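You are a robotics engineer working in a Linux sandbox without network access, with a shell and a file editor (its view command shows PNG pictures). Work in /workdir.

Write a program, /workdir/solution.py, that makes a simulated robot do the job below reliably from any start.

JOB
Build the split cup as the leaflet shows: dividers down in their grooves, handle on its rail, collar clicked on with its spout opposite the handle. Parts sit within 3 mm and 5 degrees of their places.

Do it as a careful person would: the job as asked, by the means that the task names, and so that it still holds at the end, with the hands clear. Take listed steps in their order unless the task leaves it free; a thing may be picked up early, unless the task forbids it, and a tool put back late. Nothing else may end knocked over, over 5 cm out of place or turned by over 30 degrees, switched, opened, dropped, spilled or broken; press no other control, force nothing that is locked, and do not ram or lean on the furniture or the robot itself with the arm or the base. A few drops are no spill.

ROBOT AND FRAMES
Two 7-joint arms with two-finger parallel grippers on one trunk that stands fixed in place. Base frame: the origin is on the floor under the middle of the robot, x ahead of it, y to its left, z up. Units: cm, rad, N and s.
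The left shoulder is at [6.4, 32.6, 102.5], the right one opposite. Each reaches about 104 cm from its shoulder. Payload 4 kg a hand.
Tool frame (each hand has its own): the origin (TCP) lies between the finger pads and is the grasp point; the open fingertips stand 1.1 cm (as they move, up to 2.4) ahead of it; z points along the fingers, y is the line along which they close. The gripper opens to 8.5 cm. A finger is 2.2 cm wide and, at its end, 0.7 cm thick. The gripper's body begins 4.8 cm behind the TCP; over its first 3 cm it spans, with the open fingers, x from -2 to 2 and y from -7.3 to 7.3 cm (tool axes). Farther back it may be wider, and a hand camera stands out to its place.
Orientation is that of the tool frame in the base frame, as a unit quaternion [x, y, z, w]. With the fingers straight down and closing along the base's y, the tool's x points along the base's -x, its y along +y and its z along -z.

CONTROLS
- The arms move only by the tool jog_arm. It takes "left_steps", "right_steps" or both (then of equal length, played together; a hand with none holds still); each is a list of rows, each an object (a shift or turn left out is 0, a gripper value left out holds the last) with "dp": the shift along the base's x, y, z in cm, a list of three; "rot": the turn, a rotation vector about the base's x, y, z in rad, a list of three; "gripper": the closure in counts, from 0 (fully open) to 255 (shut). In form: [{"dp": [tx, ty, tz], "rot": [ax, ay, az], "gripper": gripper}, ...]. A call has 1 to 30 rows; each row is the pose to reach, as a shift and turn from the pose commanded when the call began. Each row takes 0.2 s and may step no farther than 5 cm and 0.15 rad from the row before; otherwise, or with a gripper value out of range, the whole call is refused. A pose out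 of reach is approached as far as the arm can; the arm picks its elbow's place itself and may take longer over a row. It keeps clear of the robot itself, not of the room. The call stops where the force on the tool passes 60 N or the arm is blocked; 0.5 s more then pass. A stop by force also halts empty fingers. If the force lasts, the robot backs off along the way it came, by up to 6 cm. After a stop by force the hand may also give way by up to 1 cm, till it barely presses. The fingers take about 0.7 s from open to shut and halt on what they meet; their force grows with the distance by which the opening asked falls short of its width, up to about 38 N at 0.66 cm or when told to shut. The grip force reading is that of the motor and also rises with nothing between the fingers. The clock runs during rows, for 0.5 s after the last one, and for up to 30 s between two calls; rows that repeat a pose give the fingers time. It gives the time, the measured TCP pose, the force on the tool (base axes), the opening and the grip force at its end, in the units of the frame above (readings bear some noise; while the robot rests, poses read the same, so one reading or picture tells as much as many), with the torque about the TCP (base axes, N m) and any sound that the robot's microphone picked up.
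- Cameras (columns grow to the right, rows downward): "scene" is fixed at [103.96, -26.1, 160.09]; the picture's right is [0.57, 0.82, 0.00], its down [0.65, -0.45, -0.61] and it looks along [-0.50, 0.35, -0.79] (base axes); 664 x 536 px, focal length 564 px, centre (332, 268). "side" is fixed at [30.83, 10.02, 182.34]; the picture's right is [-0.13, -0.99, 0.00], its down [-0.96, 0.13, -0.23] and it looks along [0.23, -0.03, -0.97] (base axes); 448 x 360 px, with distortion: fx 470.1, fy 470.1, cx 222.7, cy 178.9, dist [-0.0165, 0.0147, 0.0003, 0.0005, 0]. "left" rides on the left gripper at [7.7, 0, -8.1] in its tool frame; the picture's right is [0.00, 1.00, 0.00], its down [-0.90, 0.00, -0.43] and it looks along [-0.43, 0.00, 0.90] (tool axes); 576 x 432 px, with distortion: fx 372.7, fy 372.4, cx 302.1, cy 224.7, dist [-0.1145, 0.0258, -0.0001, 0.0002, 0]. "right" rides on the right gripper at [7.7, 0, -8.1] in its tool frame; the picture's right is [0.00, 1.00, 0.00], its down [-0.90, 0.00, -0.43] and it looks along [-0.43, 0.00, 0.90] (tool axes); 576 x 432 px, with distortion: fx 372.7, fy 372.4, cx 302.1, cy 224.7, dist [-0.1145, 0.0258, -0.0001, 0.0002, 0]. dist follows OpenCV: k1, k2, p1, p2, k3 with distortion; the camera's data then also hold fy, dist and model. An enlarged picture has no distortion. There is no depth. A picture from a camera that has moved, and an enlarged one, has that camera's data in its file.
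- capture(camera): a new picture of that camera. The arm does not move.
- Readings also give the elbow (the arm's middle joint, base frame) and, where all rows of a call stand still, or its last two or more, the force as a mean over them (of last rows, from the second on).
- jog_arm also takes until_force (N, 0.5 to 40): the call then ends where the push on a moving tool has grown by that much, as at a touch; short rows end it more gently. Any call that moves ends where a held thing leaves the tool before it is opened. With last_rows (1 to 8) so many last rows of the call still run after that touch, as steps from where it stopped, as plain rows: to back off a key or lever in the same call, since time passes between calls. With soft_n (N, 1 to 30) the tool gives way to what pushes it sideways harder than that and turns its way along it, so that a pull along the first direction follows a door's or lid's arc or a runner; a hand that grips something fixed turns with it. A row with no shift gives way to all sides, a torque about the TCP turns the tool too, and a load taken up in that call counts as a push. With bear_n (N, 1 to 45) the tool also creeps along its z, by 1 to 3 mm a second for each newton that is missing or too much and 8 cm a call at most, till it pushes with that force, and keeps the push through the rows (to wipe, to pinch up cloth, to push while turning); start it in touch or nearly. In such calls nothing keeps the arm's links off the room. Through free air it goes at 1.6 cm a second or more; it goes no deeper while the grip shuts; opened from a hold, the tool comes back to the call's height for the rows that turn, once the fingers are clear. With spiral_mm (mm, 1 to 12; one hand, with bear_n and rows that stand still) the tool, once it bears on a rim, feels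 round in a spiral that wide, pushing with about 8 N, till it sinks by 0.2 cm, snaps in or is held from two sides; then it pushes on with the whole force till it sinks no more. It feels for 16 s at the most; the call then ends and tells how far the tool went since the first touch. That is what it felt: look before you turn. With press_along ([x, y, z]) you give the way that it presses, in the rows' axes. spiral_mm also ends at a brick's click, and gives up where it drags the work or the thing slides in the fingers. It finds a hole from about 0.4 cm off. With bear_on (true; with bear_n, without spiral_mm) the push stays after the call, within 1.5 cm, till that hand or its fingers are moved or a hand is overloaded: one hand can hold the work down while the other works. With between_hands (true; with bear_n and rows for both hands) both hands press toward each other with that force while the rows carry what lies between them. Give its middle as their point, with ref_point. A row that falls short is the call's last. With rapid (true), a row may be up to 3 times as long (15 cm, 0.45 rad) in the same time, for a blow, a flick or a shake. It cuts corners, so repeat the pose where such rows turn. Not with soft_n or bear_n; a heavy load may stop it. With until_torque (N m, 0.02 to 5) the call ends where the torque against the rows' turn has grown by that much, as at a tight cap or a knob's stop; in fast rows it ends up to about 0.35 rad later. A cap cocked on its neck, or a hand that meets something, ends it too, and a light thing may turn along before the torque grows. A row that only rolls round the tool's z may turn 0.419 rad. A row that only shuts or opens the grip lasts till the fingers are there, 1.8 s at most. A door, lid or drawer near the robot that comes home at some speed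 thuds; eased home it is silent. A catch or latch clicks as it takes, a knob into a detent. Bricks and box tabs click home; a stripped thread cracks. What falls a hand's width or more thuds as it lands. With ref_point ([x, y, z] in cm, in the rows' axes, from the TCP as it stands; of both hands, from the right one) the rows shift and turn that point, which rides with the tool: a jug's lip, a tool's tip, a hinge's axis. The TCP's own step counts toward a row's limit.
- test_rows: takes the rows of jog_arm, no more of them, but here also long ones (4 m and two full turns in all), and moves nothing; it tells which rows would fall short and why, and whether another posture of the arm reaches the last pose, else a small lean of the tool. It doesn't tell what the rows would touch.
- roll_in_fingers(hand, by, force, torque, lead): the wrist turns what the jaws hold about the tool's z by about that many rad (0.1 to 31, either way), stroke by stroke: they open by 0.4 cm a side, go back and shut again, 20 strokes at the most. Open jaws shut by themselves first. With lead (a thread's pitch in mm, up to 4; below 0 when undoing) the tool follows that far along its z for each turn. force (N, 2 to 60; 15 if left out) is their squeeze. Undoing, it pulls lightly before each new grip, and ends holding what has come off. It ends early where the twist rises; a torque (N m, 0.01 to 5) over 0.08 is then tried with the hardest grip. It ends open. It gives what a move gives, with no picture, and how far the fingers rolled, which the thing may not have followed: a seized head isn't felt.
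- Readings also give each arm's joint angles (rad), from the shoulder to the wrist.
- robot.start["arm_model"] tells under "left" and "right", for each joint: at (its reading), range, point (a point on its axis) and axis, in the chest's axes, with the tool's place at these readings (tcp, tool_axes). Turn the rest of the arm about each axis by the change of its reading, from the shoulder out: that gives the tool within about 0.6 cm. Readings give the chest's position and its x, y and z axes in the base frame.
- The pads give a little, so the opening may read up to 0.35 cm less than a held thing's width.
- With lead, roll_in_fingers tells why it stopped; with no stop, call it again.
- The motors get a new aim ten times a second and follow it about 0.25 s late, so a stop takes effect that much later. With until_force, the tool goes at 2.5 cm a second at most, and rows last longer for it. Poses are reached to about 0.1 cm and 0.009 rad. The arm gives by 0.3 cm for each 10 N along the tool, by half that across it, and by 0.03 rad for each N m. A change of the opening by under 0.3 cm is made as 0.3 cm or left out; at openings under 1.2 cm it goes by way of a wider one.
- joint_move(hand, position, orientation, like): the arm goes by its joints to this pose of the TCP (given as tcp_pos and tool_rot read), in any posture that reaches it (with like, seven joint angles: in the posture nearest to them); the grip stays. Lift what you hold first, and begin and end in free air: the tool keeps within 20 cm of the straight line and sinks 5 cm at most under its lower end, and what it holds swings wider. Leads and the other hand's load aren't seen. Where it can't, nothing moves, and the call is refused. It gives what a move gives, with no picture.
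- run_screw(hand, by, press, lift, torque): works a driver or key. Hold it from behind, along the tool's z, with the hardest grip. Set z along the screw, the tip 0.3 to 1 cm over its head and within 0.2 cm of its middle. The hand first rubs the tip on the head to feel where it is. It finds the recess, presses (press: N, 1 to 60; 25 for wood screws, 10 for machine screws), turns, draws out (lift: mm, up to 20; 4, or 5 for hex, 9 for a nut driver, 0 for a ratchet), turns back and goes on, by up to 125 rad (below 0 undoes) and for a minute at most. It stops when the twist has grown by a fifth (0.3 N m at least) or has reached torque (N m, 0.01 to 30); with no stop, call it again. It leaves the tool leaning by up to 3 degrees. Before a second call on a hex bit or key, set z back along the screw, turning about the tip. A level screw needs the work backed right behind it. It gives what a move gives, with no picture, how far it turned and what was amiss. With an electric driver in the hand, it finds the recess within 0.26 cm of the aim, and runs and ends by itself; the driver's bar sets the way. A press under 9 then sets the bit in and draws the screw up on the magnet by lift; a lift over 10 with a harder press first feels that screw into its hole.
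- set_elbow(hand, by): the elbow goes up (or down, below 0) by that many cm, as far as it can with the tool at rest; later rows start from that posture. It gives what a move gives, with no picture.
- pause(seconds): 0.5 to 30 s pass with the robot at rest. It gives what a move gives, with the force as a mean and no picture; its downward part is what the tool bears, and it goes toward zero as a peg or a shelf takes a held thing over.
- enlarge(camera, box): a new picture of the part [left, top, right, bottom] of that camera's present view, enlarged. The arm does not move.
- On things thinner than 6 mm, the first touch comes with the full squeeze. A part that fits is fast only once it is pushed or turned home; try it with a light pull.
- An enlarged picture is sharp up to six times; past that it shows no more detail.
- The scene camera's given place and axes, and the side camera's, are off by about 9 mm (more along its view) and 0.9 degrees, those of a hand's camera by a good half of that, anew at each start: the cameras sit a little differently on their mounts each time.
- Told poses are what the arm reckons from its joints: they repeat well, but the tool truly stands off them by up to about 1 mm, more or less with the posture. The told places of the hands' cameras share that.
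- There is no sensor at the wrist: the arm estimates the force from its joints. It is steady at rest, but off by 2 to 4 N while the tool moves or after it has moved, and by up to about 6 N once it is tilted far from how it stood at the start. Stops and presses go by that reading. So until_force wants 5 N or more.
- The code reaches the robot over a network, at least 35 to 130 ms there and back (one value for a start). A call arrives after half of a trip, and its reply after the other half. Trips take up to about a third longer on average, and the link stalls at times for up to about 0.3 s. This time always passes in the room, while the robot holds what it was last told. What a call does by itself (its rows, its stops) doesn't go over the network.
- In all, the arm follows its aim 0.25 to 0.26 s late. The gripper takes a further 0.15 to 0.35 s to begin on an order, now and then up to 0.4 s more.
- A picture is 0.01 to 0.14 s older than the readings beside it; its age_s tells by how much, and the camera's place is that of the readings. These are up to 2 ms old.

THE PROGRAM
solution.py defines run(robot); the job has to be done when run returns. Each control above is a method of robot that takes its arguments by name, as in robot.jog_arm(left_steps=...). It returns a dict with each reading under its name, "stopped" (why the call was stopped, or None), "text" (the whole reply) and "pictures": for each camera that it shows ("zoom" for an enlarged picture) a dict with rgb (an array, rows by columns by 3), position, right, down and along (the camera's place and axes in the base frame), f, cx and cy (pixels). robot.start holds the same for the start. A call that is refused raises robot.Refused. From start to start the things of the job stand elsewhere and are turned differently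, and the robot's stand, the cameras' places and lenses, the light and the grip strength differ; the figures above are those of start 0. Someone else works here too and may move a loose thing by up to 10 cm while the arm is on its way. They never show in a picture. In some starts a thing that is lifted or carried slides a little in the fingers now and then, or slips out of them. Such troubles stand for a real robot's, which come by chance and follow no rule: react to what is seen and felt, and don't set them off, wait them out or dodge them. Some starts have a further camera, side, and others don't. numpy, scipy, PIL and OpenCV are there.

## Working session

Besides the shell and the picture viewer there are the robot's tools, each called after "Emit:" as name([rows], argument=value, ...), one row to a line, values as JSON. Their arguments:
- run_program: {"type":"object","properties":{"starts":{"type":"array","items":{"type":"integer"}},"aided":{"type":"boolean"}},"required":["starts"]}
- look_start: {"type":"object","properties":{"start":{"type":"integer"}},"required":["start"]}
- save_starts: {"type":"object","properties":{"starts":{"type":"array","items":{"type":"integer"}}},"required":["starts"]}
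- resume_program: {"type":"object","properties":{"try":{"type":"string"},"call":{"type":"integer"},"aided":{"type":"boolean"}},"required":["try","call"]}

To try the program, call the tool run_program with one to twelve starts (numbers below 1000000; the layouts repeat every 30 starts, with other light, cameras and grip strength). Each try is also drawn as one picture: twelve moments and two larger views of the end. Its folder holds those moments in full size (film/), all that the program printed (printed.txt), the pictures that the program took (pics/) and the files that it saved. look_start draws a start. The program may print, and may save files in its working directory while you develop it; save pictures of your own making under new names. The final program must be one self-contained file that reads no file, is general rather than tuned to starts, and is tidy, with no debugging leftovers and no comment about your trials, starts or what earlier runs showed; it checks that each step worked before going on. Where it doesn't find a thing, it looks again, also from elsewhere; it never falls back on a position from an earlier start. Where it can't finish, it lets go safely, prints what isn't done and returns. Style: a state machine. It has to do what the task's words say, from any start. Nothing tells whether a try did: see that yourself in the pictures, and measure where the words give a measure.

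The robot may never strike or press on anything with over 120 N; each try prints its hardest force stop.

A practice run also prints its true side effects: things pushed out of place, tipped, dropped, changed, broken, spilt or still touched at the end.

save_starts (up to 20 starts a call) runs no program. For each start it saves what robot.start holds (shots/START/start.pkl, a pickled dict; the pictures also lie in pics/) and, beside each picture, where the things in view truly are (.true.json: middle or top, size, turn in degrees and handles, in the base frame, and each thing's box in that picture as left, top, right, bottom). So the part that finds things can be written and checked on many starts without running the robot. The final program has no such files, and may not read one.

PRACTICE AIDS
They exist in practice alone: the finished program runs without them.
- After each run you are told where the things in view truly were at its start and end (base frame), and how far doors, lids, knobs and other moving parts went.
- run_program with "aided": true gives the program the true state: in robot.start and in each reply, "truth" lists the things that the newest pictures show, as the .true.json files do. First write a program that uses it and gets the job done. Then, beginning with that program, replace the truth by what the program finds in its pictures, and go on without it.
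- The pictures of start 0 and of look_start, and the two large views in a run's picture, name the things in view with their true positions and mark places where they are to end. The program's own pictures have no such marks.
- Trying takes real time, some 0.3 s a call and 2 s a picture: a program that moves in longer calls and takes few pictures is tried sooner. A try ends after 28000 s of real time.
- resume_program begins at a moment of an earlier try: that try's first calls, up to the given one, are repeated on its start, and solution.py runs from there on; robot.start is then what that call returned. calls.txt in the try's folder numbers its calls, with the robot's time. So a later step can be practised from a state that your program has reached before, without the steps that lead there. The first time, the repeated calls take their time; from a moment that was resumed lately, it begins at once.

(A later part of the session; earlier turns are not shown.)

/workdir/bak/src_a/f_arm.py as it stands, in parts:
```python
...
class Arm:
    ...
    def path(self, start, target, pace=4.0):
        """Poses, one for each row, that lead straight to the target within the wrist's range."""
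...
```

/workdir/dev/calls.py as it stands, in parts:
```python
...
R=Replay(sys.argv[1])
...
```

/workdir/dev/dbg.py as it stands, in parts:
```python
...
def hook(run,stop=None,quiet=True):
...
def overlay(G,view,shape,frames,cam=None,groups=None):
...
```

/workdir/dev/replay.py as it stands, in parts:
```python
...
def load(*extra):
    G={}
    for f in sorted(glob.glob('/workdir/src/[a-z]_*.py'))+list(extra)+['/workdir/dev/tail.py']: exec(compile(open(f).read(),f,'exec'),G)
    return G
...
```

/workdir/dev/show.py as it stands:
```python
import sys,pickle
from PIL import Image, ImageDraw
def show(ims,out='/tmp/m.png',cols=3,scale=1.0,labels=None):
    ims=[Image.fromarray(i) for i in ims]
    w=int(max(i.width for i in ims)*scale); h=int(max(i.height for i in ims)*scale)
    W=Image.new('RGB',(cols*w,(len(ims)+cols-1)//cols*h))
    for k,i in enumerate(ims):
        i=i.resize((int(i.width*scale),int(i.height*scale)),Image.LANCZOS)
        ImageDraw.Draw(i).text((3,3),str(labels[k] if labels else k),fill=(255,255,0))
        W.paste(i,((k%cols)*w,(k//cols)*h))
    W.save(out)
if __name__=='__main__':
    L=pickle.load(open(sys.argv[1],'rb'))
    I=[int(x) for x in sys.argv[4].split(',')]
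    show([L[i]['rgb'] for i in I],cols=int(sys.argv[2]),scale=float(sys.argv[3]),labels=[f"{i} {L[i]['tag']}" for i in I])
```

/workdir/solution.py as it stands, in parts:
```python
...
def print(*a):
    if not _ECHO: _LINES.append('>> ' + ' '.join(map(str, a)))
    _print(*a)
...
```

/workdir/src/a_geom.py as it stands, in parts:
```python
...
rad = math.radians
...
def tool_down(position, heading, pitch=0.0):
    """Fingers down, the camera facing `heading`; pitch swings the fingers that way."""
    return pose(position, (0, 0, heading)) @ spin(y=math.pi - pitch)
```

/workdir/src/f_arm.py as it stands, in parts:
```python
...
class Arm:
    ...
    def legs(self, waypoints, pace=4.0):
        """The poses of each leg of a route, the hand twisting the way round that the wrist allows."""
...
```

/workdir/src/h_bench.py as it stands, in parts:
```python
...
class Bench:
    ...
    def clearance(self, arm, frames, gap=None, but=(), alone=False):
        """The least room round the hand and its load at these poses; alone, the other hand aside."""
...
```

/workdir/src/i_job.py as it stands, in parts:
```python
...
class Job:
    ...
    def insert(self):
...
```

```bash
cd /workdir && cp -r src bak/src_c && cp solution.py bak/sol_024.py && cat > dev/sb.py <<'E'
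import sys,glob
pre=int(sys.argv[2]) if len(sys.argv)>2 else 6
for d in sorted(glob.glob(f'/workdir/runs/{sys.argv[1]}'),key=lambda s:int(s.split('start')[1])):
    L=[l.rstrip() for l in open(d+'/notes.txt') if 'coarse' not in l and 'test_rows' not in l]
    print('=====',d.split('/')[-1]); seen=set(); last=-1
    for i,l in enumerate(L):
        if l.startswith('>> setback') and l not in seen:
            seen.add(l)
            for j in range(max(i-pre,last+1),i+1): print(L[j][:200])
            last=i; print('   ...')
E
python3 dev/sb.py '024_start[123]' 7
```

```text
===== 024_start1
[119] STATE locate teal divider t 168.8
[128] loose teal divider [(0.91)] [65.33 38.02 76.81] yaw 92.7 tilt 0.1 <off [ 0.11  0.13 -0.09] -0.3 true tilt 0>
[128] STATE pick teal divider t 183.0
[128] plan left 0.35 grasp t [-0.   0.  11.2] r [  0. 180.   0.] goal [55.05  2.38 76.44] yaw -114.7 tilt 0.0
[132] before grasp 0.79 t [ 0.02  0.03 -0.04] r [-0.01 -0.08  0.07] <off [ 0.08  0.14 -0.12] -0.2 true tilt 0>
[135] gripped 0.23 24.8 [ 0.1 -1.  -0.5]
[136]    ! jog_arm ['stopped in row 5 (left hand): the held thing left the tool; the commanded pose is now the measured one']
>> setback in pick: the teal divider has slipped out of the fingers
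   ...
[166] view 0.93 [55.87  1.99 76.04] yaw -114.7 tilt 0.0 t [ 0.33 -0.    0.51] r [ 0.01 -0.06  0.14]
[169] view 1.0 [55.88  2.   76.02] yaw -114.7 tilt 0.0 t [ 0.33 -0.    0.51] r [ 0.01 -0.06  0.14]
[172] view 1.0 [55.86  2.   76.01] yaw -114.7 tilt 0.0 t [ 0.33 -0.    0.51] r [ 0.01 -0.06  0.14]
[172] mount left t [ 0.33 -0.    0.51] r [ 0.01 -0.06  0.14] 0.87 [55.86  2.   76.01] yaw -114.7 tilt 0.0 <off [ 0.02 -0.02  0.06] 0.3 true tilt 0>
[172] STATE choose teal divider t 229.9
[172] STATE locate teal divider t 229.9
[178] loose teal divider [(0.54), (0.45), (0.26), (0.24), (0.15), (0.05), (0.15), (0.05), (0.04), (0.07)] [65.55 37.96 76.97] yaw 91.3 tilt 1.7 <off [0.1  0.11 0.07] -1.7 true tilt 0>
>> setback in locate: the teal divider is not where it was
   ...
[281] held 0.98 moved t [-0.   -0.03 -0.04] r [-0.08 -0.26  0.06] to seat t [ 0.03 -0.    8.56] r [ 0.1  -0.17  0.29] <off [ 0.04  0.03 -0.06] -0.3 true tilt 0>
[282] STATE insert pink divider t 365.6
[283] lower 6.8 False t [0.09 0.04 6.84] r [ 0.01 -0.11 -0.22] [-0.9  0.   0.1] [ 0.15 -0.15  0.1 ]
[284] lower -0.3 False t [ 0.09  0.08 -0.02] r [ 0.07 -0.02 -0.22] [-1.8  0.5  3. ] [-0.02 -0.2   0.2 ]
[286] STATE check pink divider t 375.9
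[288] cup 0.87 t [ 0.   -0.47  0.04] r [-0.    0.   -0.68] <off [ 0.01 -0.06  0.07] -0.2 true tilt 0>
[288] check [(0.81), (0.56), (0.56)] t [ 0.23 -0.36 -0.07] r [-2.23 -1.25  0.46] <off [-0.07  0.05 -0.05] 0.2 true tilt 0>
>> setback in check: the pink divider is not in its place
   ...
[332] plan left 0.42 grasp t [-0.   0.  11.2] r [  0. 180.   0.] goal [58.21  0.9  76.41] yaw -114.1 tilt 0.0
[337] before grasp 0.81 t [ 0.01 -0.04 -0.04] r [-0.14 -0.04  0.01] <off [ 0.08  0.09 -0.1 ] -0.4 true tilt 0>
[340] gripped 0.23 25.2 [-0.5 -0.5  1.5]
[341] lifted 0.23 [ 0.8 -0.4 -2. ]
[341] STATE align pink divider t 453.3
[351] cup 0.87 t [ 0.02 -0.   -0.04] r [ 0.   -0.   -0.08] <off [-0.01 -0.08  0.03] -0.2 true tilt 0>
[351] held 0.75 moved t [ 0.11  0.03 -0.41] r [-0.1  -0.38 -0.25] to seat t [ 0.15 -0.02 10.73] r [-0.1  -0.38 -0.18] <off [ 0.04 -0.02  0.1 ] -0.3 true tilt 0>
>> setback in align: the pink divider met something above its seat
   ...
[371] STATE measure_cup pink divider t 483.1
[374] view 0.88 [55.82  1.99 76.03] yaw -114.2 tilt 0.0 t [0.4  0.47 0.89] r [ 0.66 -0.47  0.2 ]
[377] view 0.93 [55.83  1.96 76.02] yaw -114.2 tilt 0.0 t [0.4  0.47 0.89] r [ 0.66 -0.47  0.2 ]
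[380] view 0.92 [55.83  1.95 76.03] yaw -114.2 tilt 0.0 t [0.4  0.47 0.89] r [ 0.66 -0.47  0.2 ]
[380] mount right t [0.4  0.47 0.89] r [ 0.66 -0.47  0.2 ] 0.81 [55.82  1.95 76.04] yaw -114.0 tilt 0.0 <off [-0.01 -0.07  0.09] -0.0 true tilt 0>
[380] STATE choose pink divider t 490.3
[380] STATE align pink divider t 490.3
>> setback in align: no clear way for the left arm to [58.  1. 99.]
   ...
===== 024_start2
[152] lower -0.3 False t [-0.09 -0.    0.03] r [-0.15 -0.05  0.24] [-2.2  0.5  6. ] [-0.15 -0.16  0.23]
[154] STATE check teal divider t 252.5
[156] cup 0.83 t [0.01 0.29 0.01] r [ 0.   -0.    1.25] <off [-0.02  0.01  0.02] -0.5 true tilt 0>
[156] check [(0.99), (0.77), (0.69)] t [-0.09  0.01 -0.02] r [ 0.13 -0.11 -0.  ] <off [ 0.03 -0.01 -0.05] -0.5 true tilt 0>
[156] STATE choose teal divider t 252.5
[156] STATE locate pink divider t 252.5
[165] loose pink divider [(0.43), (0.26), (0.23), (0.25), (0.21), (0.13), (0.05), (0.09), (0.12), (0.1)] [61.06 47.04 76.84] yaw -83.4 tilt 2.8 <off [-0.3  -0.06 -0.06] 3.6 true tilt 0>
>> setback in locate: the pink divider is not where it was
   ...
===== 024_start3
[296] before grasp 0.82 t [-0.02 -0.02  0.03] r [ 0.05 -0.07 -0.06] <off [ 0.03 -0.04  0.09] 0.2 true tilt 0>
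[299] gripped 0.47 40.9 [1.5 0.4 1.1]
[300] lifted 0.47 [ 0.2 -0.4  0.3]
[300] STATE align collar t 446.7
[309] cup 0.71 t [-0.01  0.   -0.02] r [-0.   0.  -0.1] <off [ 0.08 -0.01  0.08] -0.4 true tilt 0>
[309] held 0.89 moved t [-0.08 -0.04 -0.16] r [-0.15  0.49 -0.07] to seat t [-0.07 -0.01  4.2 ] r [ 0.01  0.28 -0.05] <off [ 0.   -0.02  0.04] -0.5 true tilt 0>
[313] cup 0.39 t [-0.13  0.1   0.2 ] r [-0.    0.    0.07] <off [0.22 0.08 0.28] -0.3 true tilt 0>
>> setback in align: the cup has been moved
   ...
[327] STATE measure_cup collar t 478.3
[330] view 1.0 [61.68 -1.05 75.98] yaw -110.4 tilt 0.0 t [ 0.07  0.07 -1.17] r [-0.37  0.    0.27]
[333] view 1.0 [61.67 -1.05 76.  ] yaw -110.4 tilt 0.0 t [ 0.07  0.07 -1.17] r [-0.37  0.    0.27]
[336] view 1.0 [61.67 -1.06 76.  ] yaw -110.4 tilt 0.0 t [ 0.07  0.07 -1.17] r [-0.37  0.    0.27]
[336] mount left t [ 0.07  0.07 -1.17] r [-0.37  0.    0.27] 0.7 [61.67 -1.05 75.98] yaw -110.3 tilt 0.0 <off [0.07 0.01 0.03] -0.3 true tilt 0>
[336] STATE choose collar t 487.4
[336] STATE align collar t 487.4
>> setback in align: no clear way for the right arm to [60. -5. 92.]
   ...
```

```bash
cd /workdir && python3 dev/sb.py '024_start[468]' 5 | cut -c1-230; python3 dev/sb.py '024_start1[012]' 5;  python3 dev/sb.py '024_start7' 6
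```

```text
===== 024_start4
[347]    press 86.52 8.09 [ 0.4  0.6 10.4]
[348]    press 86.5 8.12 [-0.3  1.  13.7]
[349]    press 86.46 8.12 [-1.1  1.1 14.2]
[350]    press 86.49 8.0 [-2.2  1.5 19.1]
[350] pressed left False t [-0.01 -0.04  0.82] r [-1.04  0.13  0.54] [-2.2  1.5 19.1]
>> setback in press: the collar did not click
   ...
[352] STATE recover collar t 499.0
[354] STATE survey collar t 500.9
[379] rim 0.7260538935661316 [56.57 10.   75.95] yaw -110.0 tilt 0.0 <off [ 0.37 -0.14  0.  ] 1.0 true tilt 0>
[379] table 75.95338415771204 edge 49.02261989487738 foot 72.82261989487738
[379] STATE measure_cup collar t 523.7
>> setback in measure_cup: the left camera has no view of [56.  9. 82.]
   ...
===== 024_start6
[46] STATE choose None t 84.9
[46] STATE plan_cup cup t 84.9
[46] STATE pick cup t 84.9
[46] plan left 0.0 grasp t [0.   4.34 8.6 ] r [  0. 180.   0.] goal [56.55 14.   76.03] yaw -115.0 tilt 0.0
[50] before grasp 0.25 t [-0.02 -0.04 -0.05] r [ 0.    0.   -0.56] <off [ 5.56 -1.05  0.03] -1.0 true tilt 0>
>> setback in pick: the cup has been moved
   ...
[207] check [(0.78), (0.62), (0.68)] t [-0.04  0.07 -0.02] r [0.54 0.15 0.24] <off [ 0.03 -0.03  0.01] -0.3 true tilt 0>
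[207] STATE choose teal divider t 309.9
[207] STATE locate pink divider t 309.9
[207] untangle right [ 0.73  0.74 -0.72  1.59  1.38  1.15  1.21]
[208]    ! jog_arm ['right hand out of reach, approached as far as the arm can: row 5 (row 5: the arm would meet the other arm; short by 1.6 cm and 0.0 rad)']
>> setback in locate: no clear way for the right arm to [ 36. -46. 108.]
   ...
[378] before grasp 0.91 t [ 0.01 -0.02  0.02] r [-0.05 -0.03 -0.03] <off [-0.01  0.02 -0.01] 0.2 true tilt 0>
[381] gripped 0.48 29.3 [ 1.  -0.1  0.7]
[382] lifted 0.44 [ 1.8 -1.2 -1.4]
[382] STATE align collar t 551.4
[384]    ! jog_arm ['stopped in row 4 (right hand): the held thing left the tool; the commanded pose is now the measured one']
>> setback in align: the collar has slipped out of the fingers
   ...
[493] cup 0.7 t [-0.03  0.14 -0.13] r [-0.   -0.   -0.04] <off [ 0.04 -0.01  0.08] 0.8 true tilt 0>
[493] check [(0.89), (0.39), (0.32)] t [ 0. -0. -0.] r [-0.04 -0.08  0.24] <off [ 0.07 -0.    0.05] 0.1 true tilt 0>
[493] STATE choose collar t 694.4
[493] STATE finish collar t 694.4
[496]    ! jog_arm ['stops so far: 1, the hardest at 60 N', 'stopped in row 6 (right hand): the force on the tool passed its limit at 60 N (the readings are from after the stop); the commanded pose is
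>> setback in finish: the left arm did not get to [ 36.  46. 108.]
   ...
[525]    ! jog_arm ['stops so far: 1, the hardest at 60 N']
[526] rim 0.7292543649673462 [57.64 14.   75.99] yaw -110.0 tilt 0.0 <off [0.24 0.16 0.04] 5.0 true tilt 0>
[526] table 75.99459139015187 edge 49.130157035108525 foot 73.33015703510853
[526] STATE measure_cup collar t 731.9
[528]    ! jog_arm ['stops so far: 1, the hardest at 60 N']
>> setback in measure_cup: the left camera has no view of [57. 13. 82.]
   ...
===== 024_start8
[41] STATE choose None t 71.8
[41] STATE plan_cup cup t 71.8
[41] STATE pick cup t 71.8
[41] plan left 0.0 grasp t [0.   4.34 8.6 ] r [180.  -0.   0.] goal [61.87  9.   76.03] yaw -115.0 tilt 0.0
[45] before grasp 0.07 t [-0.14 -0.05  0.05] r [ 0.   -0.   -0.09] <off [7.33 6.29 0.12] 1.6 true tilt 0>
>> setback in pick: the cup has been moved
   ...
[381] check [(0.92), (0.45), (0.3)] t [ 0.01 -0.    0.01] r [-0.09 -0.21  1.16] <off [0.03 0.09 0.07] -0.2 true tilt 0>
[381] STATE choose collar t 541.7
[381] STATE finish collar t 541.7
[382]    ! set_elbow ['left hand out of reach, approached as far as the arm can: row 1']
[384]    ! jog_arm ['stops so far: 1, the hardest at 91 N', 'stopped in row 6 (left hand): the force on the tool passed its limit at 91 N (the readings are from after the stop) (hand on the other arm)
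>> setback in finish: the left arm did not get to [ 36.  46. 108.]
   ...
[410]    ! jog_arm ['stops so far: 1, the hardest at 91 N']
[411] rim 0.7368643879890442 [62.47  8.5  76.02] yaw -110.0 tilt 0.0 <off [ 0.18 -0.14  0.07] 5.0 true tilt 0>
[411] table 76.02343121701277 edge 54.46906295617447 foot 78.26906295617447
[411] STATE measure_cup collar t 572.4
[413]    ! jog_arm ['stops so far: 1, the hardest at 91 N']
>> setback in measure_cup: the left camera has no view of [62.  7. 82.]
   ...
===== 024_start10
[48] STATE set_down cup t 70.7
[51] set down True t [-0.02  0.06  0.02] r [-0.13  0.22 -0.  ] 0.39
[53] STATE choose cup t 78.8
[53] STATE measure_cup cup t 78.8
[59] view 0.27 [47.98 -2.92 77.46] yaw -115.0 tilt 0.0 t [0.01 0.02 0.36] r [ 1.42 -1.16 -1.45]
>> setback in measure_cup: the cup is not where it was
   ...
===== 024_start11
[341]    press 87.04 7.95 [-0.6 -0.5 12. ]
[342]    press 87.03 7.95 [-0.9 -0.3 13.7]
[343]    ! jog_arm ['stopped in row 1 (left hand): the held thing left the tool; the commanded pose is now the measured one']
[343]    press 85.85 8.03 [-2.3 -0.2 -0.5]
[343] pressed left False t [-0.02 -0.    1.42] r [ 0.05  0.31 -0.09] [-2.3 -0.2 -0.5]
>> setback in press: the collar did not click
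   ...
[345] STATE recover collar t 474.4
[347] STATE survey collar t 477.2
[375] rim 0.7368314266204834 [60.74  6.5  75.92] yaw -110.0 tilt 0.0 <off [ 0.15  0.16 -0.03] -2.0 true tilt 0>
[375] table 75.91865521070028 edge 54.20250615918547 foot 76.80250615918547
[375] STATE measure_cup collar t 507.3
>> setback in measure_cup: the left camera has no view of [60.  5. 82.]
   ...
===== 024_start12
[39] STATE choose None t 63.9
[39] STATE plan_cup cup t 63.9
[39] STATE pick cup t 63.9
[39] plan right 0.03 grasp t [0.   4.34 8.6 ] r [  0. 180.   0.] goal [61.08  0.   76.02] yaw -115.0 tilt 0.0
[43] before grasp 0.15 t [-0.03  0.03  0.01] r [ 0.   -0.    0.04] <off [ 0.08 -6.16  0.08] -0.7 true tilt 0>
>> setback in pick: the cup has been moved
   ...
[216] lower 6.8 False t [-0.02 -0.09  6.81] r [-0.11  0.03 -0.23] [-0.2  0.  -1. ] [-0.18  0.14  0.11]
[217] lower -0.3 False t [-0.06 -0.08 -0.01] r [-0.21  0.1  -0.21] [-0.5  0.7  4. ] [-0.2   0.05  0.13]
[219] STATE check pink divider t 321.3
[221] cup 0.77 t [ 0.01 -0.46 -0.  ] r [ 0.   -0.    2.38] <off [-0.03  0.01  0.  ] -0.0 true tilt 0>
[221] check [(0.6), (0.69), (0.61)] t [0.01 0.37 0.7 ] r [2.71 0.48 0.06] <off [-0.1   0.    0.64] 0.1 true tilt 0>
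>> setback in check: the pink divider is not in its place
   ...
[271] gripped 0.24 25.1 [ 0.4 -1.2 -1.6]
[272] lifted 0.24 [ 0.7  0.2 -2.7]
[272] STATE align pink divider t 383.7
[281] cup 0.85 t [ 0.03  0.03 -0.04] r [ 0.    0.   -0.09] <off [0.   0.04 0.02] 0.3 true tilt 0>
[281] held 1.0 moved t [ 0.08 -0.07  0.05] r [-0.56 -0.01 -0.37] to seat t [ 0.07 -0.03 11.16] r [-0.39  0.06 -0.24] <off [ 0.05  0.02 -0.07] 0.1 true tilt 0>
>> setback in align: the pink divider met something above its seat
   ...
[303] view 0.96 [61.14  0.1  76.01] yaw -110.7 tilt 0.0 t [ 0.42 -0.18 -0.52] r [ 0.25 -0.12  0.06]
[306] view 0.91 [61.11  0.09 76.  ] yaw -110.7 tilt 0.0 t [ 0.42 -0.18 -0.52] r [ 0.25 -0.12  0.06]
[306] mount right t [ 0.42 -0.18 -0.52] r [ 0.25 -0.12  0.06] 0.78 [61.11  0.1  76.  ] yaw -110.9 tilt 0.0 <off [0.01 0.06 0.05] 0.1 true tilt 0>
[306] STATE choose pink divider t 414.7
[306] STATE align pink divider t 414.7
>> setback in align: no clear way for the left arm to [64. -0. 99.]
   ...
===== 024_start7
[200] plan left 0.67 grasp t [ 0.26  0.   11.18] r [  -0. -170.   -0.] goal [58.55  0.01 76.4 ] yaw 66.8 tilt 0.0
[204] before grasp 0.98 t [ 0.    0.08 -0.03] r [0.18 0.05 0.05] <off [ 0.02  0.11 -0.08] 0.2 true tilt 0>
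[207] gripped 0.23 24.8 [-1.5 -0.4  1.6]
[208] lifted 0.36 [-1.8 -1.1  0. ]
[208] STATE align pink divider t 316.1
[210]    ! jog_arm ['stopped in row 1 (left hand): the held thing left the tool; the commanded pose is now the measured one']
>> setback in align: the pink divider has slipped out of the fingers
   ...
```

```bash
cd /workdir && for s in 2 4 6 7 8 9 11 14; do echo == $s; grep "press\|snap" runs/024_start$s/notes.txt | grep -v STATE | awk '{$1="";print}' | cut -c1-100 | tail -13; done
```

```text
== 2
 press 87.53 8.01 [-0.2 -0.5 1.4]
 press 87.41 8.01 [-0.8 -0.2 1.7]
 press 87.27 8.01 [-0.5 -0.2 1.7]
 press 87.24 8.03 [-0.7 0. 4.5]
 press 87.23 8.03 [-1.3 0.3 6.3]
 press 87.22 8.09 [-1. -0.4 7.7]
 press 87.12 8.32 [ 0.7 -1.1 7.3]
 press 87.27 7.93 [-0.2 -0.8 12.6]
 press 87.26 7.93 [-1.1 -0.2 14.2]
 ! jog_arm ['heard: snap']
 press 87.18 7.93 [ 0. -1.2 14.9]
 pressed left True t [ 0.09 -0.22 0.09] r [ 0.07 -0.1 -0.28] [ 0. -1.2 14.9]
== 4
 press 87.3 8.09 [-0.5 0.6 4.8]
 press 87.4 7.8 [-0.5 0. 9.7]
 press 87.33 7.16 [ 1.5 -0.8 9.7]
 press 86.7 8.0 [ 0.6 -0.7 3.5]
 press 86.67 8.0 [ 0.8 -0.3 5.1]
 press 86.56 8.03 [0.5 0.1 7.2]
 press 86.54 8.03 [0.5 0.3 8.9]
 press 86.52 8.09 [ 0.4 0.6 10.4]
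 press 86.5 8.12 [-0.3 1. 13.7]
 press 86.46 8.12 [-1.1 1.1 14.2]
 press 86.49 8.0 [-2.2 1.5 19.1]
 pressed left False t [-0.01 -0.04 0.82] r [-1.04 0.13 0.54] [-2.2 1.5 19.1]
 setback in press: the collar did not click
== 6
 press 87.38 8.02 [-0.3 -1.6 1.2]
 press 87.32 8.02 [-1.3 -2.5 3.7]
 press 87.29 8.09 [-1.6 -2.1 5.9]
 press 87.24 8.19 [ 0.6 -0.5 6.7]
 press 87.37 7.75 [-0.4 -1. 8.2]
 press 87.35 7.79 [-0.5 -0.2 10.2]
 press 87.34 7.89 [-1.5 0.5 13.8]
 press 87.32 7.89 [-2.2 -0.3 15.2]
 press 87.34 7.85 [-0.7 1.5 18.2]
 press 87.34 7.79 [-1.2 -2.1 18.8]
 ! jog_arm ['heard: snap']
 press 86.78 8.77 [-1.6 -0.9 20.1]
 pressed left True t [ 0. -0.11 0.54] r [ 0.35 -0.32 -0.46] [-1.6 -0.9 20.1]
== 7
 press 87.57 8.0 [-1.7 -0.8 2. ]
 press 87.5 8.0 [-1.6 -0.8 1.8]
 press 87.39 8.0 [-1.8 -0.4 2.4]
 press 87.3 8.03 [-2.1 -0.1 4.4]
 press 87.28 8.03 [-2.2 0. 6.1]
 press 87.25 8.09 [-2. -0.1 8.7]
 press 87.09 8.44 [-1.7 0.5 8.1]
 press 87.31 7.88 [-2.8 1.1 12.2]
 ! jog_arm ['heard: snap']
 press 87.22 7.88 [-3.3 2. 12.5]
 pressed left True t [ 0.01 -0.03 0.09] r [ 0.12 -0.18 -0.32] [-3.3 2. 12.5]
== 8
 press 87.3 8.05 [-0.3 0.5 3.8]
 press 87.27 8.05 [-0.5 0.8 6.9]
 press 87.26 8.09 [-0.9 1. 8.4]
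 press 87.24 8.09 [-0.4 0.2 9.7]
 press 87.33 7.85 [0.6 0.4 6.4]
 press 87.32 7.79 [-1.1 1.1 14. ]
 press 87.31 7.79 [-1.1 0.8 14.8]
 press 87.28 7.89 [-1.2 1.3 18.6]
 press 87.29 7.89 [-1.5 1.2 19.4]
 press 87.28 7.92 [-1.6 1.3 20.8]
 ! jog_arm ['heard: snap']
 press 86.75 8.75 [-1.2 1.9 18.5]
 pressed left True t [ 0.09 -0.21 0.54] r [ 0.73 -0.07 0.03] [-1.2 1.9 18.5]
== 9
 press 87.31 8.04 [-1.1 -2.4 2.9]
 press 87.31 8.04 [-1.1 -2.4 3.9]
 press 87.29 8.08 [-1.5 -2.1 6.3]
 press 87.38 7.8 [-2.7 -1.5 10.1]
 press 87.37 7.8 [-3. -1.2 12.2]
 press 87.36 7.85 [-3.3 -0.9 13.7]
 press 87.33 7.85 [-3.6 -0.6 15.1]
 press 87.3 7.88 [-4.3 -0.1 17.6]
 press 87.28 7.92 [-3.9 -0.7 19.3]
 press 87.27 7.96 [-3. -0.2 20.5]
 ! jog_arm ['heard: snap']
 press 87.2 7.92 [-4.1 -0.1 22.1]
 pressed left True t [0.02 0.02 0.08] r [0.32 0.36 0.03] [-4.1 -0.1 22.1]
== 11
 press 87.42 8.0 [-1.1 0.6 -0.4]
 press 87.29 8.03 [-1.8 0.8 0.9]
 press 87.28 8.03 [-1.8 0.9 2.7]
 press 87.03 8.32 [-1.3 -0.6 2.5]
 press 87.17 7.84 [ 0.5 -1.6 6.1]
 press 87.16 7.84 [ 0.7 -1.3 6.6]
 press 87.12 7.87 [ 0.8 -1.1 8.9]
 press 87.08 7.92 [ 0.4 -1. 10.4]
 press 87.04 7.95 [-0.6 -0.5 12. ]
 press 87.03 7.95 [-0.9 -0.3 13.7]
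 press 85.85 8.03 [-2.3 -0.2 -0.5]
 pressed left False t [-0.02 -0. 1.42] r [ 0.05 0.31 -0.09] [-2.3 -0.2 -0.5]
 setback in press: the collar did not click
== 14
 press 87.34 8.03 [-0.2 -0.6 1. ]
 press 87.31 8.03 [-0.6 -0.4 3.4]
 press 87.29 8.07 [-1. 0.3 4.8]
 press 87.41 7.7 [-1.2 -1. 10.3]
 press 87.39 7.73 [-1.3 -0.6 12.1]
 press 87.38 7.77 [-1.5 -0.5 13.4]
 press 87.37 7.81 [-2.2 0.3 16.5]
 press 87.34 7.81 [-2.2 0.4 18.7]
 press 87.29 7.84 [-2.8 0.9 20. ]
 press 87.26 7.88 [-3. 0.8 21.5]
 ! jog_arm ['heard: snap']
 press 87.21 7.88 [-1.9 0.7 22.8]
 pressed left True t [ 0.08 -0.14 0.04] r [-0.05 -0.32 0.15] [-1.9 0.7 22.8]
```

```bash
cd /workdir && cat dev/calls.py; python3 - <<'E'
import pickle,numpy as np
from scipy.spatial.transform import Rotation as R
np.set_printoptions(precision=2,suppress=True,linewidth=200)
for run,rng in (('024_start8',range(360,385)),('024_start6',range(493,497))):
    st,log=pickle.load(open(f'runs/{run}/rec.pkl','rb'))
    for n in rng:
        name,kw,r=log[n-1]
        if name in('enlarge',) or isinstance(r,str): continue
        if name=='test_rows': print(n,'test',r['text'][:100]); continue
        if 'until_force' in kw: continue
        print(n,name,list(kw)[0],len(list(kw.values())[0]),r['stopped'])
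        for h in('left','right'):
            M=R.from_quat(r[h+'_tool_rot']).as_matrix()
            print('    ',h,r[h+'_tcp_pos'],'z',M[:,2],'x',M[:,0],'elbow',r[h+'_elbow'],'q',np.array(r[h+'_joint angles']))
    print(r['text'][-700:])
E
```

```text
import sys; sys.path.insert(0,'/workdir/dev')
from replay import *
from scipy.spatial.transform import Rotation as Ro
np.set_printoptions(suppress=True,precision=2,linewidth=200)
R=Replay(sys.argv[1])
for rg in sys.argv[2:]:
  a,b=map(int,rg.split('-'))
  for n in range(a,b+1):
    name,kw,r=R.log[n-1]
    if isinstance(r,str): print(n,name,'REFUSED',r); continue
    tr=[(t['centre'],t.get('yaw')) for t in r.get('truth') or [] if t['name']=='white split cup']
    if 't' not in r: print(n,name,kw if name!='test_rows' else r['text'][:200],tr); continue
    h='left' if 'left_steps' in kw or kw.get('hand')=='left' else 'right'; rows=kw.get(h+'_steps',[{}])
    last={k:np.round(v,3).tolist() for k,v in rows[-1].items()}
    print(n,name[:3],h[0],len(rows),last,{k:v for k,v in kw.items() if 'steps' not in k},'->',np.array(r[h+'_tcp_pos']),'gap',r[h+'_finger_gap'],r[h+'_gripper_force'],'F',np.array(r[h+'_wrist_force']),'q',np.array(r[h+'_joint angles'])[4:],tr,r.get('sound') or '',[l[:200] for l in r['text'].split('\n') if 'reach' in l or 'sound' in l or 'hear' in l])
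  print()
360 jog_arm right_steps 15 None
     left [62.38, 8.66, 89.81] z [ 0.  0. -1.] x [-0.42 -0.91 -0.  ] elbow [42.11, 32.49, 124.1] q [ 0.04  1.04 -1.02  1.02  0.84  1.45  1.15]
     right [51.97, 10.96, 99.7] z [ 0.52 -0.09 -0.85] x [-0.84  0.14 -0.53] elbow [26.6, -15.11, 134.51] q [ 0.74  0.71 -0.51  1.22  0.92  1.25  1.56]
363 jog_arm left_steps 1 None
     left [62.28, 8.68, 87.77] z [ 0.  0. -1.] x [-0.41 -0.91 -0.  ] elbow [42.69, 32.9, 123.22] q [ 0.03  1.07 -1.03  1.05  0.87  1.41  1.11]
     right [51.95, 10.97, 99.69] z [ 0.52 -0.09 -0.85] x [-0.84  0.14 -0.53] elbow [26.6, -15.11, 134.51] q [ 0.74  0.71 -0.51  1.22  0.92  1.25  1.56]
378 jog_arm left_steps 3 stopped in row 3 (left hand): the held thing left the tool; the commanded pose is now the measured one
     left [62.3, 8.71, 88.27] z [ 0.  0. -1.] x [-0.41 -0.91 -0.  ] elbow [42.5, 32.7, 123.49] q [ 0.03  1.06 -1.02  1.04  0.85  1.42  1.12]
     right [51.96, 10.97, 99.69] z [ 0.52 -0.09 -0.85] x [-0.84  0.14 -0.53] elbow [26.6, -15.11, 134.51] q [ 0.74  0.71 -0.51  1.22  0.92  1.25  1.56]
379 jog_arm left_steps 1 None
     left [62.33, 8.71, 89.79] z [ 0.  0. -1.] x [-0.41 -0.91 -0.  ] elbow [42.11, 32.5, 124.11] q [ 0.04  1.04 -1.02  1.02  0.84  1.45  1.14]
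     right [51.96, 10.97, 99.69] z [ 0.52 -0.09 -0.85] x [-0.84  0.14 -0.53] elbow [26.6, -15.11, 134.51] q [ 0.74  0.71 -0.51  1.22  0.92  1.25  1.56]
382 set_elbow hand 4 None
     left [62.34, 8.73, 89.79] z [-0.  0. -1.] x [-0.41 -0.91 -0.  ] elbow [38.49, 27.7, 128.6] q [ 0.18  0.91 -0.54  1.02  0.43  1.31  1.34]
     right [51.96, 10.97, 99.67] z [ 0.52 -0.09 -0.85] x [-0.84  0.14 -0.53] elbow [26.6, -15.0, 134.49] q [ 0.74  0.71 -0.51  1.22  0.92  1.25  1.56]
383 test every row is in reach
384 jog_arm left_steps 13 stopped in row 6 (left hand): the force on the tool passed its limit at 91 N (the readings are from after the stop) (hand on the other arm); the commanded pose is now the measured one
     left [57.61, 18.45, 95.76] z [ 0.08 -0.03 -1.  ] x [-0.35 -0.94 -0.  ] elbow [30.1, 35.31, 136.88] q [-0.07  0.62 -0.59  1.39  0.37  1.15  1.38]
     right [49.82, 12.91, 100.41] z [ 0.53 -0.04 -0.85] x [-0.84  0.09 -0.53] elbow [25.51, -15.22, 135.2] q [ 0.76  0.69 -0.53  1.26  0.93  1.22  1.56]
, 12.91, 100.41]
right_tool_rot: [0.046, 0.959, -0.005, 0.278]
right_wrist_force: [-1.4, -0.1, 0.4]
right_wrist_torque: [-0.26, 0.02, 0.05]
right_finger_gap: 8.51
right_gripper_force: 0.1
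right_joint angles: [0.763, 0.686, -0.534, 1.258, 0.934, 1.216, 1.564]
right_elbow: [25.51, -15.22, 135.2]
left joints allow a turn about the tool's z of: [2.094, -3.84]
chest position: [0.02, -0.0, 102.48]
chest axes: [[1.0, 0.0001, -0.0002], [-0.0001, 1.0, 0.0001], [0.0002, -0.0001, 1.0]]
stops so far: 1, the hardest at 91 N
stopped in row 6 (left hand): the force on the tool passed its limit at 91 N (the readings are from after the stop) (hand on the other arm); the commanded pose is now the measured one
494 set_elbow hand 4 None
     left [57.34, 13.79, 89.88] z [ 0. -0. -1.] x [-0.41 -0.91 -0.  ] elbow [34.2, 30.9, 133.69] q [ 0.1   0.74 -0.48  1.34  0.35  1.14  1.38]
     right [46.86, 16.04, 99.53] z [ 0.52 -0.09 -0.85] x [-0.84  0.14 -0.53] elbow [23.5, -10.78, 133.6] q [ 0.92  0.74 -0.42  1.14  0.87  1.3   1.51]
495 test every row is in reach
496 jog_arm left_steps 11 stopped in row 6 (right hand): the force on the tool passed its limit at 60 N (the readings are from after the stop); the commanded pose is now the measured one
     left [51.45, 25.15, 96.63] z [ 0.03  0.02 -1.  ] x [-0.35 -0.94 -0.03] elbow [24.42, 36.8, 140.11] q [-0.17  0.47 -0.53  1.58  0.28  1.13  1.5 ]
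     right [44.82, 17.53, 100.45] z [ 0.53 -0.04 -0.85] x [-0.84  0.1  -0.53] elbow [22.6, -11.19, 134.51] q [ 0.94  0.71 -0.44  1.17  0.87  1.28  1.51]
]
right_tcp_pos: [44.82, 17.53, 100.45]
right_tool_rot: [0.051, 0.959, -0.005, 0.277]
right_wrist_force: [1.2, 0.6, -1.0]
right_wrist_torque: [0.01, 0.22, 0.04]
right_finger_gap: 8.53
right_gripper_force: 0.2
right_joint angles: [0.942, 0.714, -0.438, 1.173, 0.874, 1.279, 1.515]
right_elbow: [22.6, -11.19, 134.51]
left joints allow a turn about the tool's z of: [2.269, -5.061]
chest position: [-0.03, 0.06, 102.48]
chest axes: [[1.0, 0.0008, 0.0001], [-0.0008, 1.0, -0.0002], [-0.0001, 0.0002, 1.0]]
stops so far: 1, the hardest at 60 N
stopped in row 6 (right hand): the force on the tool passed its limit at 60 N (the readings are from after the stop); the commanded pose is now the measured one
```

View /workdir/runs/024_start8/film.png

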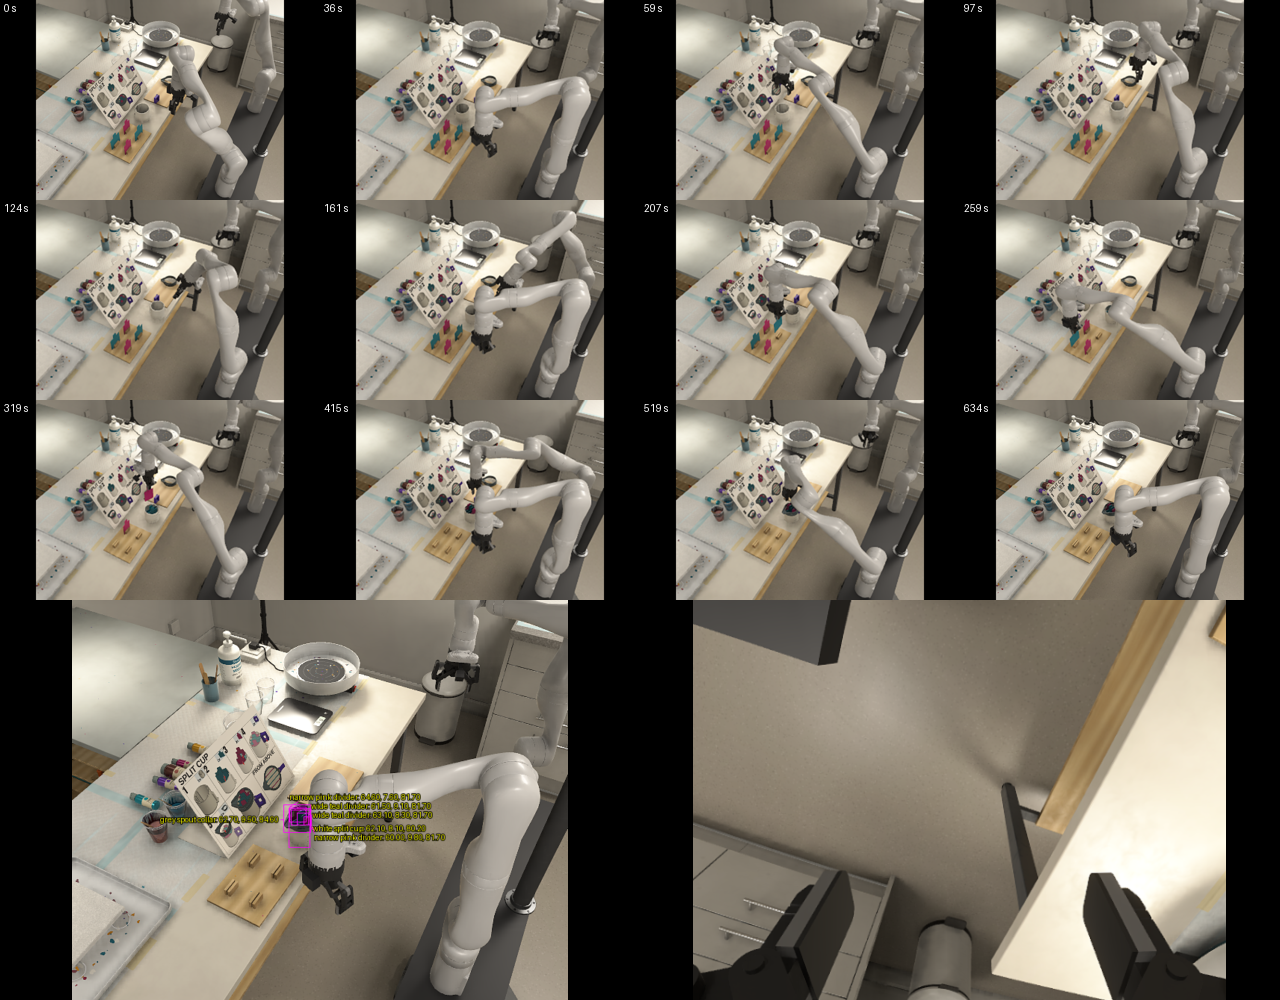

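```bash
cd /workdir && cat dev/replay.py && cat > /tmp/t.py <<'E'
import sys; sys.path.insert(0,'/workdir/dev')
import dbg,numpy as np
G,fits=dbg.hook('024_start8',382)
globals().update(G); b=job.bench; arm=b.arms[0]
T=tool_down((36,46,108),rad(70))
print('ends',[b.clearance(arm,[f]) for f in(arm.frame,T)],[b.clearance(arm,[f],alone=True) for f in(arm.frame,T)])
for f in sum(arm.legs([T],pace=1.5),[])[:16]: print(f[:3,3].round(1),round(b.clearance(arm,[f]),2),round(b.clearance(arm,[f],alone=True),2))
E
python3 /tmp/t.py
```

```text
"""Replays a recorded try against the present sources (as long as the calls stay the same)."""
import pickle,glob,sys,numpy as np
from PIL import Image
class Refused(Exception): pass
class End(BaseException): pass
class Replay:
    replay=True; Refused=Refused
    def __init__(s,run,stop=None):
        run=glob.glob(f'/workdir/runs/{run}*')[0]
        s.start,s.log=pickle.load(open(run+'/rec.pkl','rb')); s.i=0; s.stop=stop
        n=sum(len(r['pictures']) for _,_,r in s.log if isinstance(r,dict))
        s.files=sorted(glob.glob(run+'/pics/*.png'),key=lambda f:int(f.split('/')[-1].split('_')[0]))[-n:] if n else []; k=0
        for _,_,r in s.log:
            if isinstance(r,dict):
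                for p in r['pictures'].values(): p['file']=s.files[k]; k+=1
    def picture(s,n):
        p=list(s.log[n-1][2]['pictures'].values())[0]; return {**p,'rgb':np.array(Image.open(p['file']).convert('RGB'))}
    def readings(s,n):
        return next((r for _,_,r in s.log[:n][::-1] if isinstance(r,dict) and 't' in r),s.start)
    def __getattr__(s,name):
        def f(**kw):
            if s.i>=len(s.log) or s.i==s.stop: raise End('end')
            n,k,r=s.log[s.i]; s.i+=1
            if n!=name: raise End(f'diverged at call {s.i}: {name} for {n}')
            if isinstance(r,str): raise Refused(r)
            return {**r,'pictures':{c:s.picture(s.i) for c in r['pictures']}}
        return f
def load(*extra):
    G={}
    for f in sorted(glob.glob('/workdir/src/[a-z]_*.py'))+list(extra)+['/workdir/dev/tail.py']: exec(compile(open(f).read(),f,'exec'),G)
    return G
if __name__=='__main__':
    G=load(*sys.argv[3:])
    try: G['run'](Replay(sys.argv[1],int(sys.argv[2]) if len(sys.argv)>2 else None))
    except End as e: print(e)
end
ends [np.float64(-6.228434766968399), np.float64(15.184638208512176)] [np.float64(2.0541175167726538), np.float64(30.688443659003894)]
[61.5  9.8 90.3] -5.49 2.06
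[60.7 11.  90.9] -4.61 2.62
[59.9 12.1 91.4] -4.1 3.13
[59.1 13.2 92. ] -3.66 3.77
[58.3 14.4 92.6] -3.08 4.52
[57.5 15.5 93.1] -2.37 5.25
[56.7 16.6 93.7] -1.73 6.18
[55.9 17.8 94.2] -1.98 7.29
[55.2 18.9 94.8] -2.43 8.29
[54.4 20.  95.3] -3.08 9.32
[53.6 21.1 95.9] -4.42 10.41
[52.8 22.3 96.4] -5.15 11.58
[52.  23.4 97. ] -4.78 12.81
[51.2 24.5 97.5] -4.3 14.09
[50.4 25.7 98.1] -3.08 15.4
[49.6 26.8 98.6] -1.7 16.75
```

```bash
cd /workdir && cat > /tmp/t.py <<'E'
import sys; sys.path.insert(0,'/workdir/dev')
import dbg,numpy as np
from show import show
ims=[];lab=[]
def add(f,k=None):
    for v,c in list(zip(f['views'],f['post']))[k or slice(None)]: ims.append(dbg.overlay(G,v,f['shape'],[f['frame']],c)); lab.append(f"{run} {f['n']} {f['ag']:.2f}")
run='024_start12'; G,fits=dbg.hook(run,221); add([f for f in fits if f['n']==221][2])
run='024_start10'; G,fits=dbg.hook(run,59); add(fits[-1])
run='024_start2'; G,fits=dbg.hook(run,165); add([f for f in fits if f['n']==165][0])
run='024_start3'; G,fits=dbg.hook(run,313); add(fits[-1])
run='024_start1'; G,fits=dbg.hook(run,178); add([f for f in fits if f['n']==178][0])
show(ims,cols=3,labels=lab)
E
python3 /tmp/t.py
```

```text
end
end
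end
end
endTraceback (most recent call last):
  File "/tmp/t.py", line 11, in <module>
    run='024_start1'; G,fits=dbg.hook(run,178); add([f for f in fits if f['n']==178][0])
                                                    ~~~~~~~~~~~~~~~~~~~~~~~~~~~~~~~~^^^
IndexError: list index out of range
```

View /tmp/m.png

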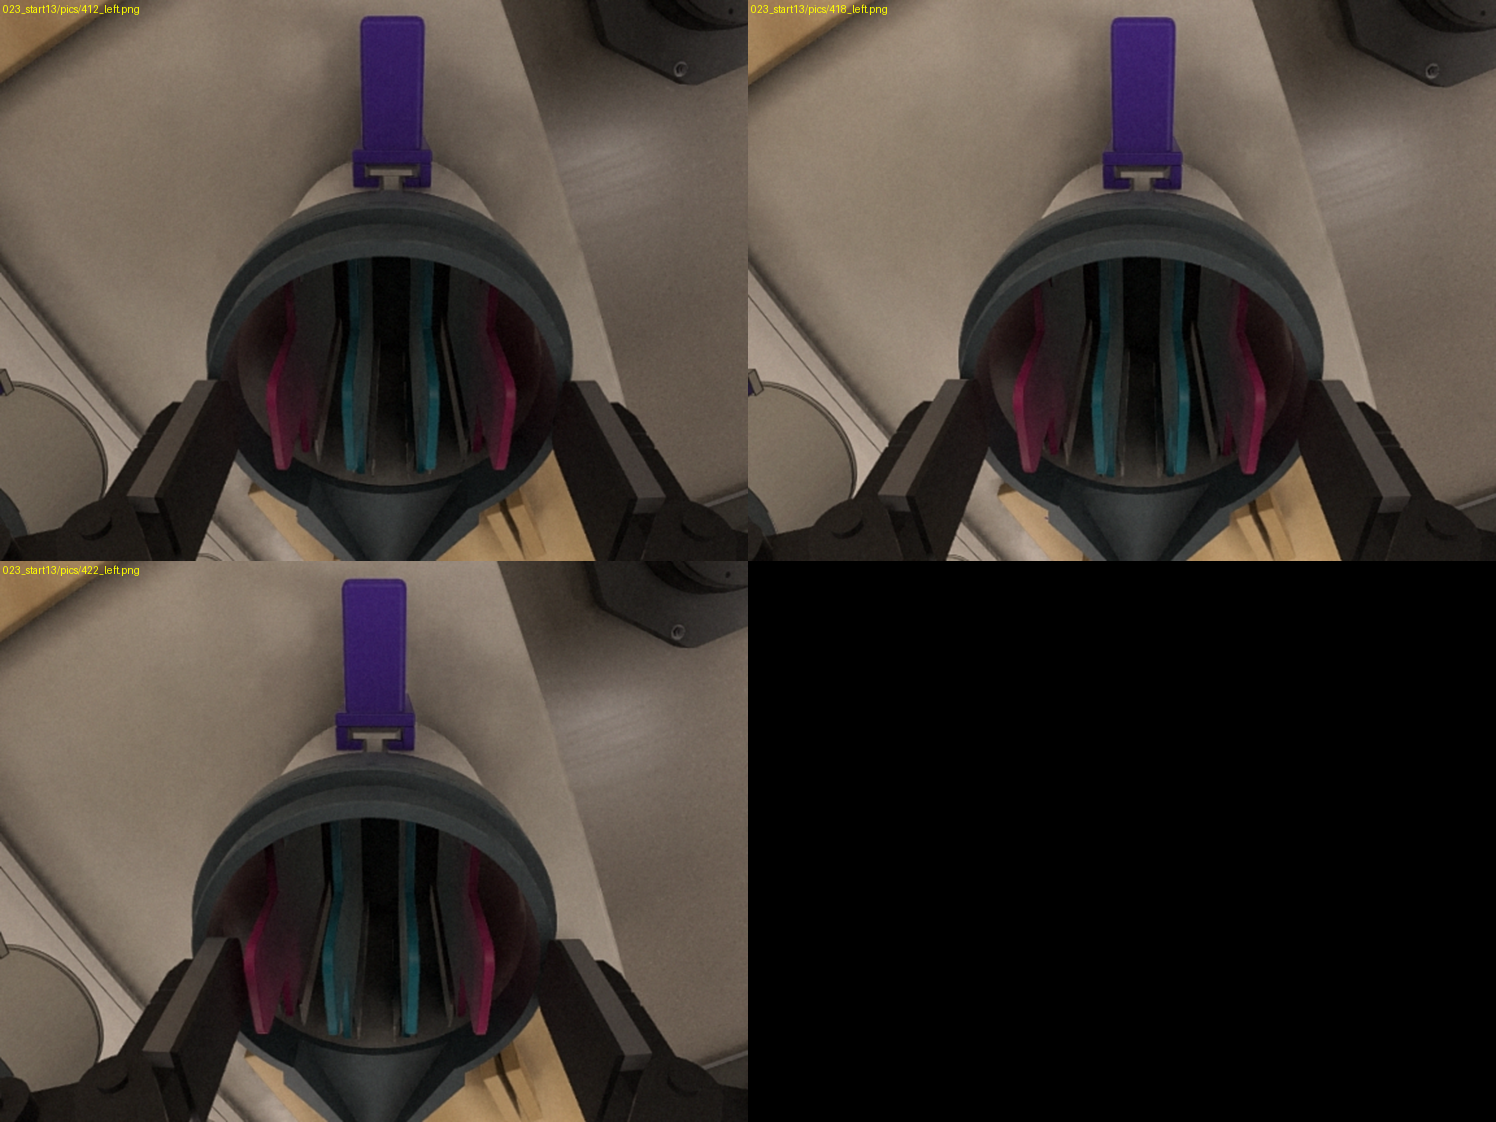

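```bash
cd /workdir && sed -i "s|run=glob.glob(f'/workdir/runs/{run}\*')\[0\]|run=sorted(glob.glob(f'/workdir/runs/{run}*'),key=len)[0]|" dev/replay.py && python3 /tmp/t.py
```

```text
end
end
end
end
end
```

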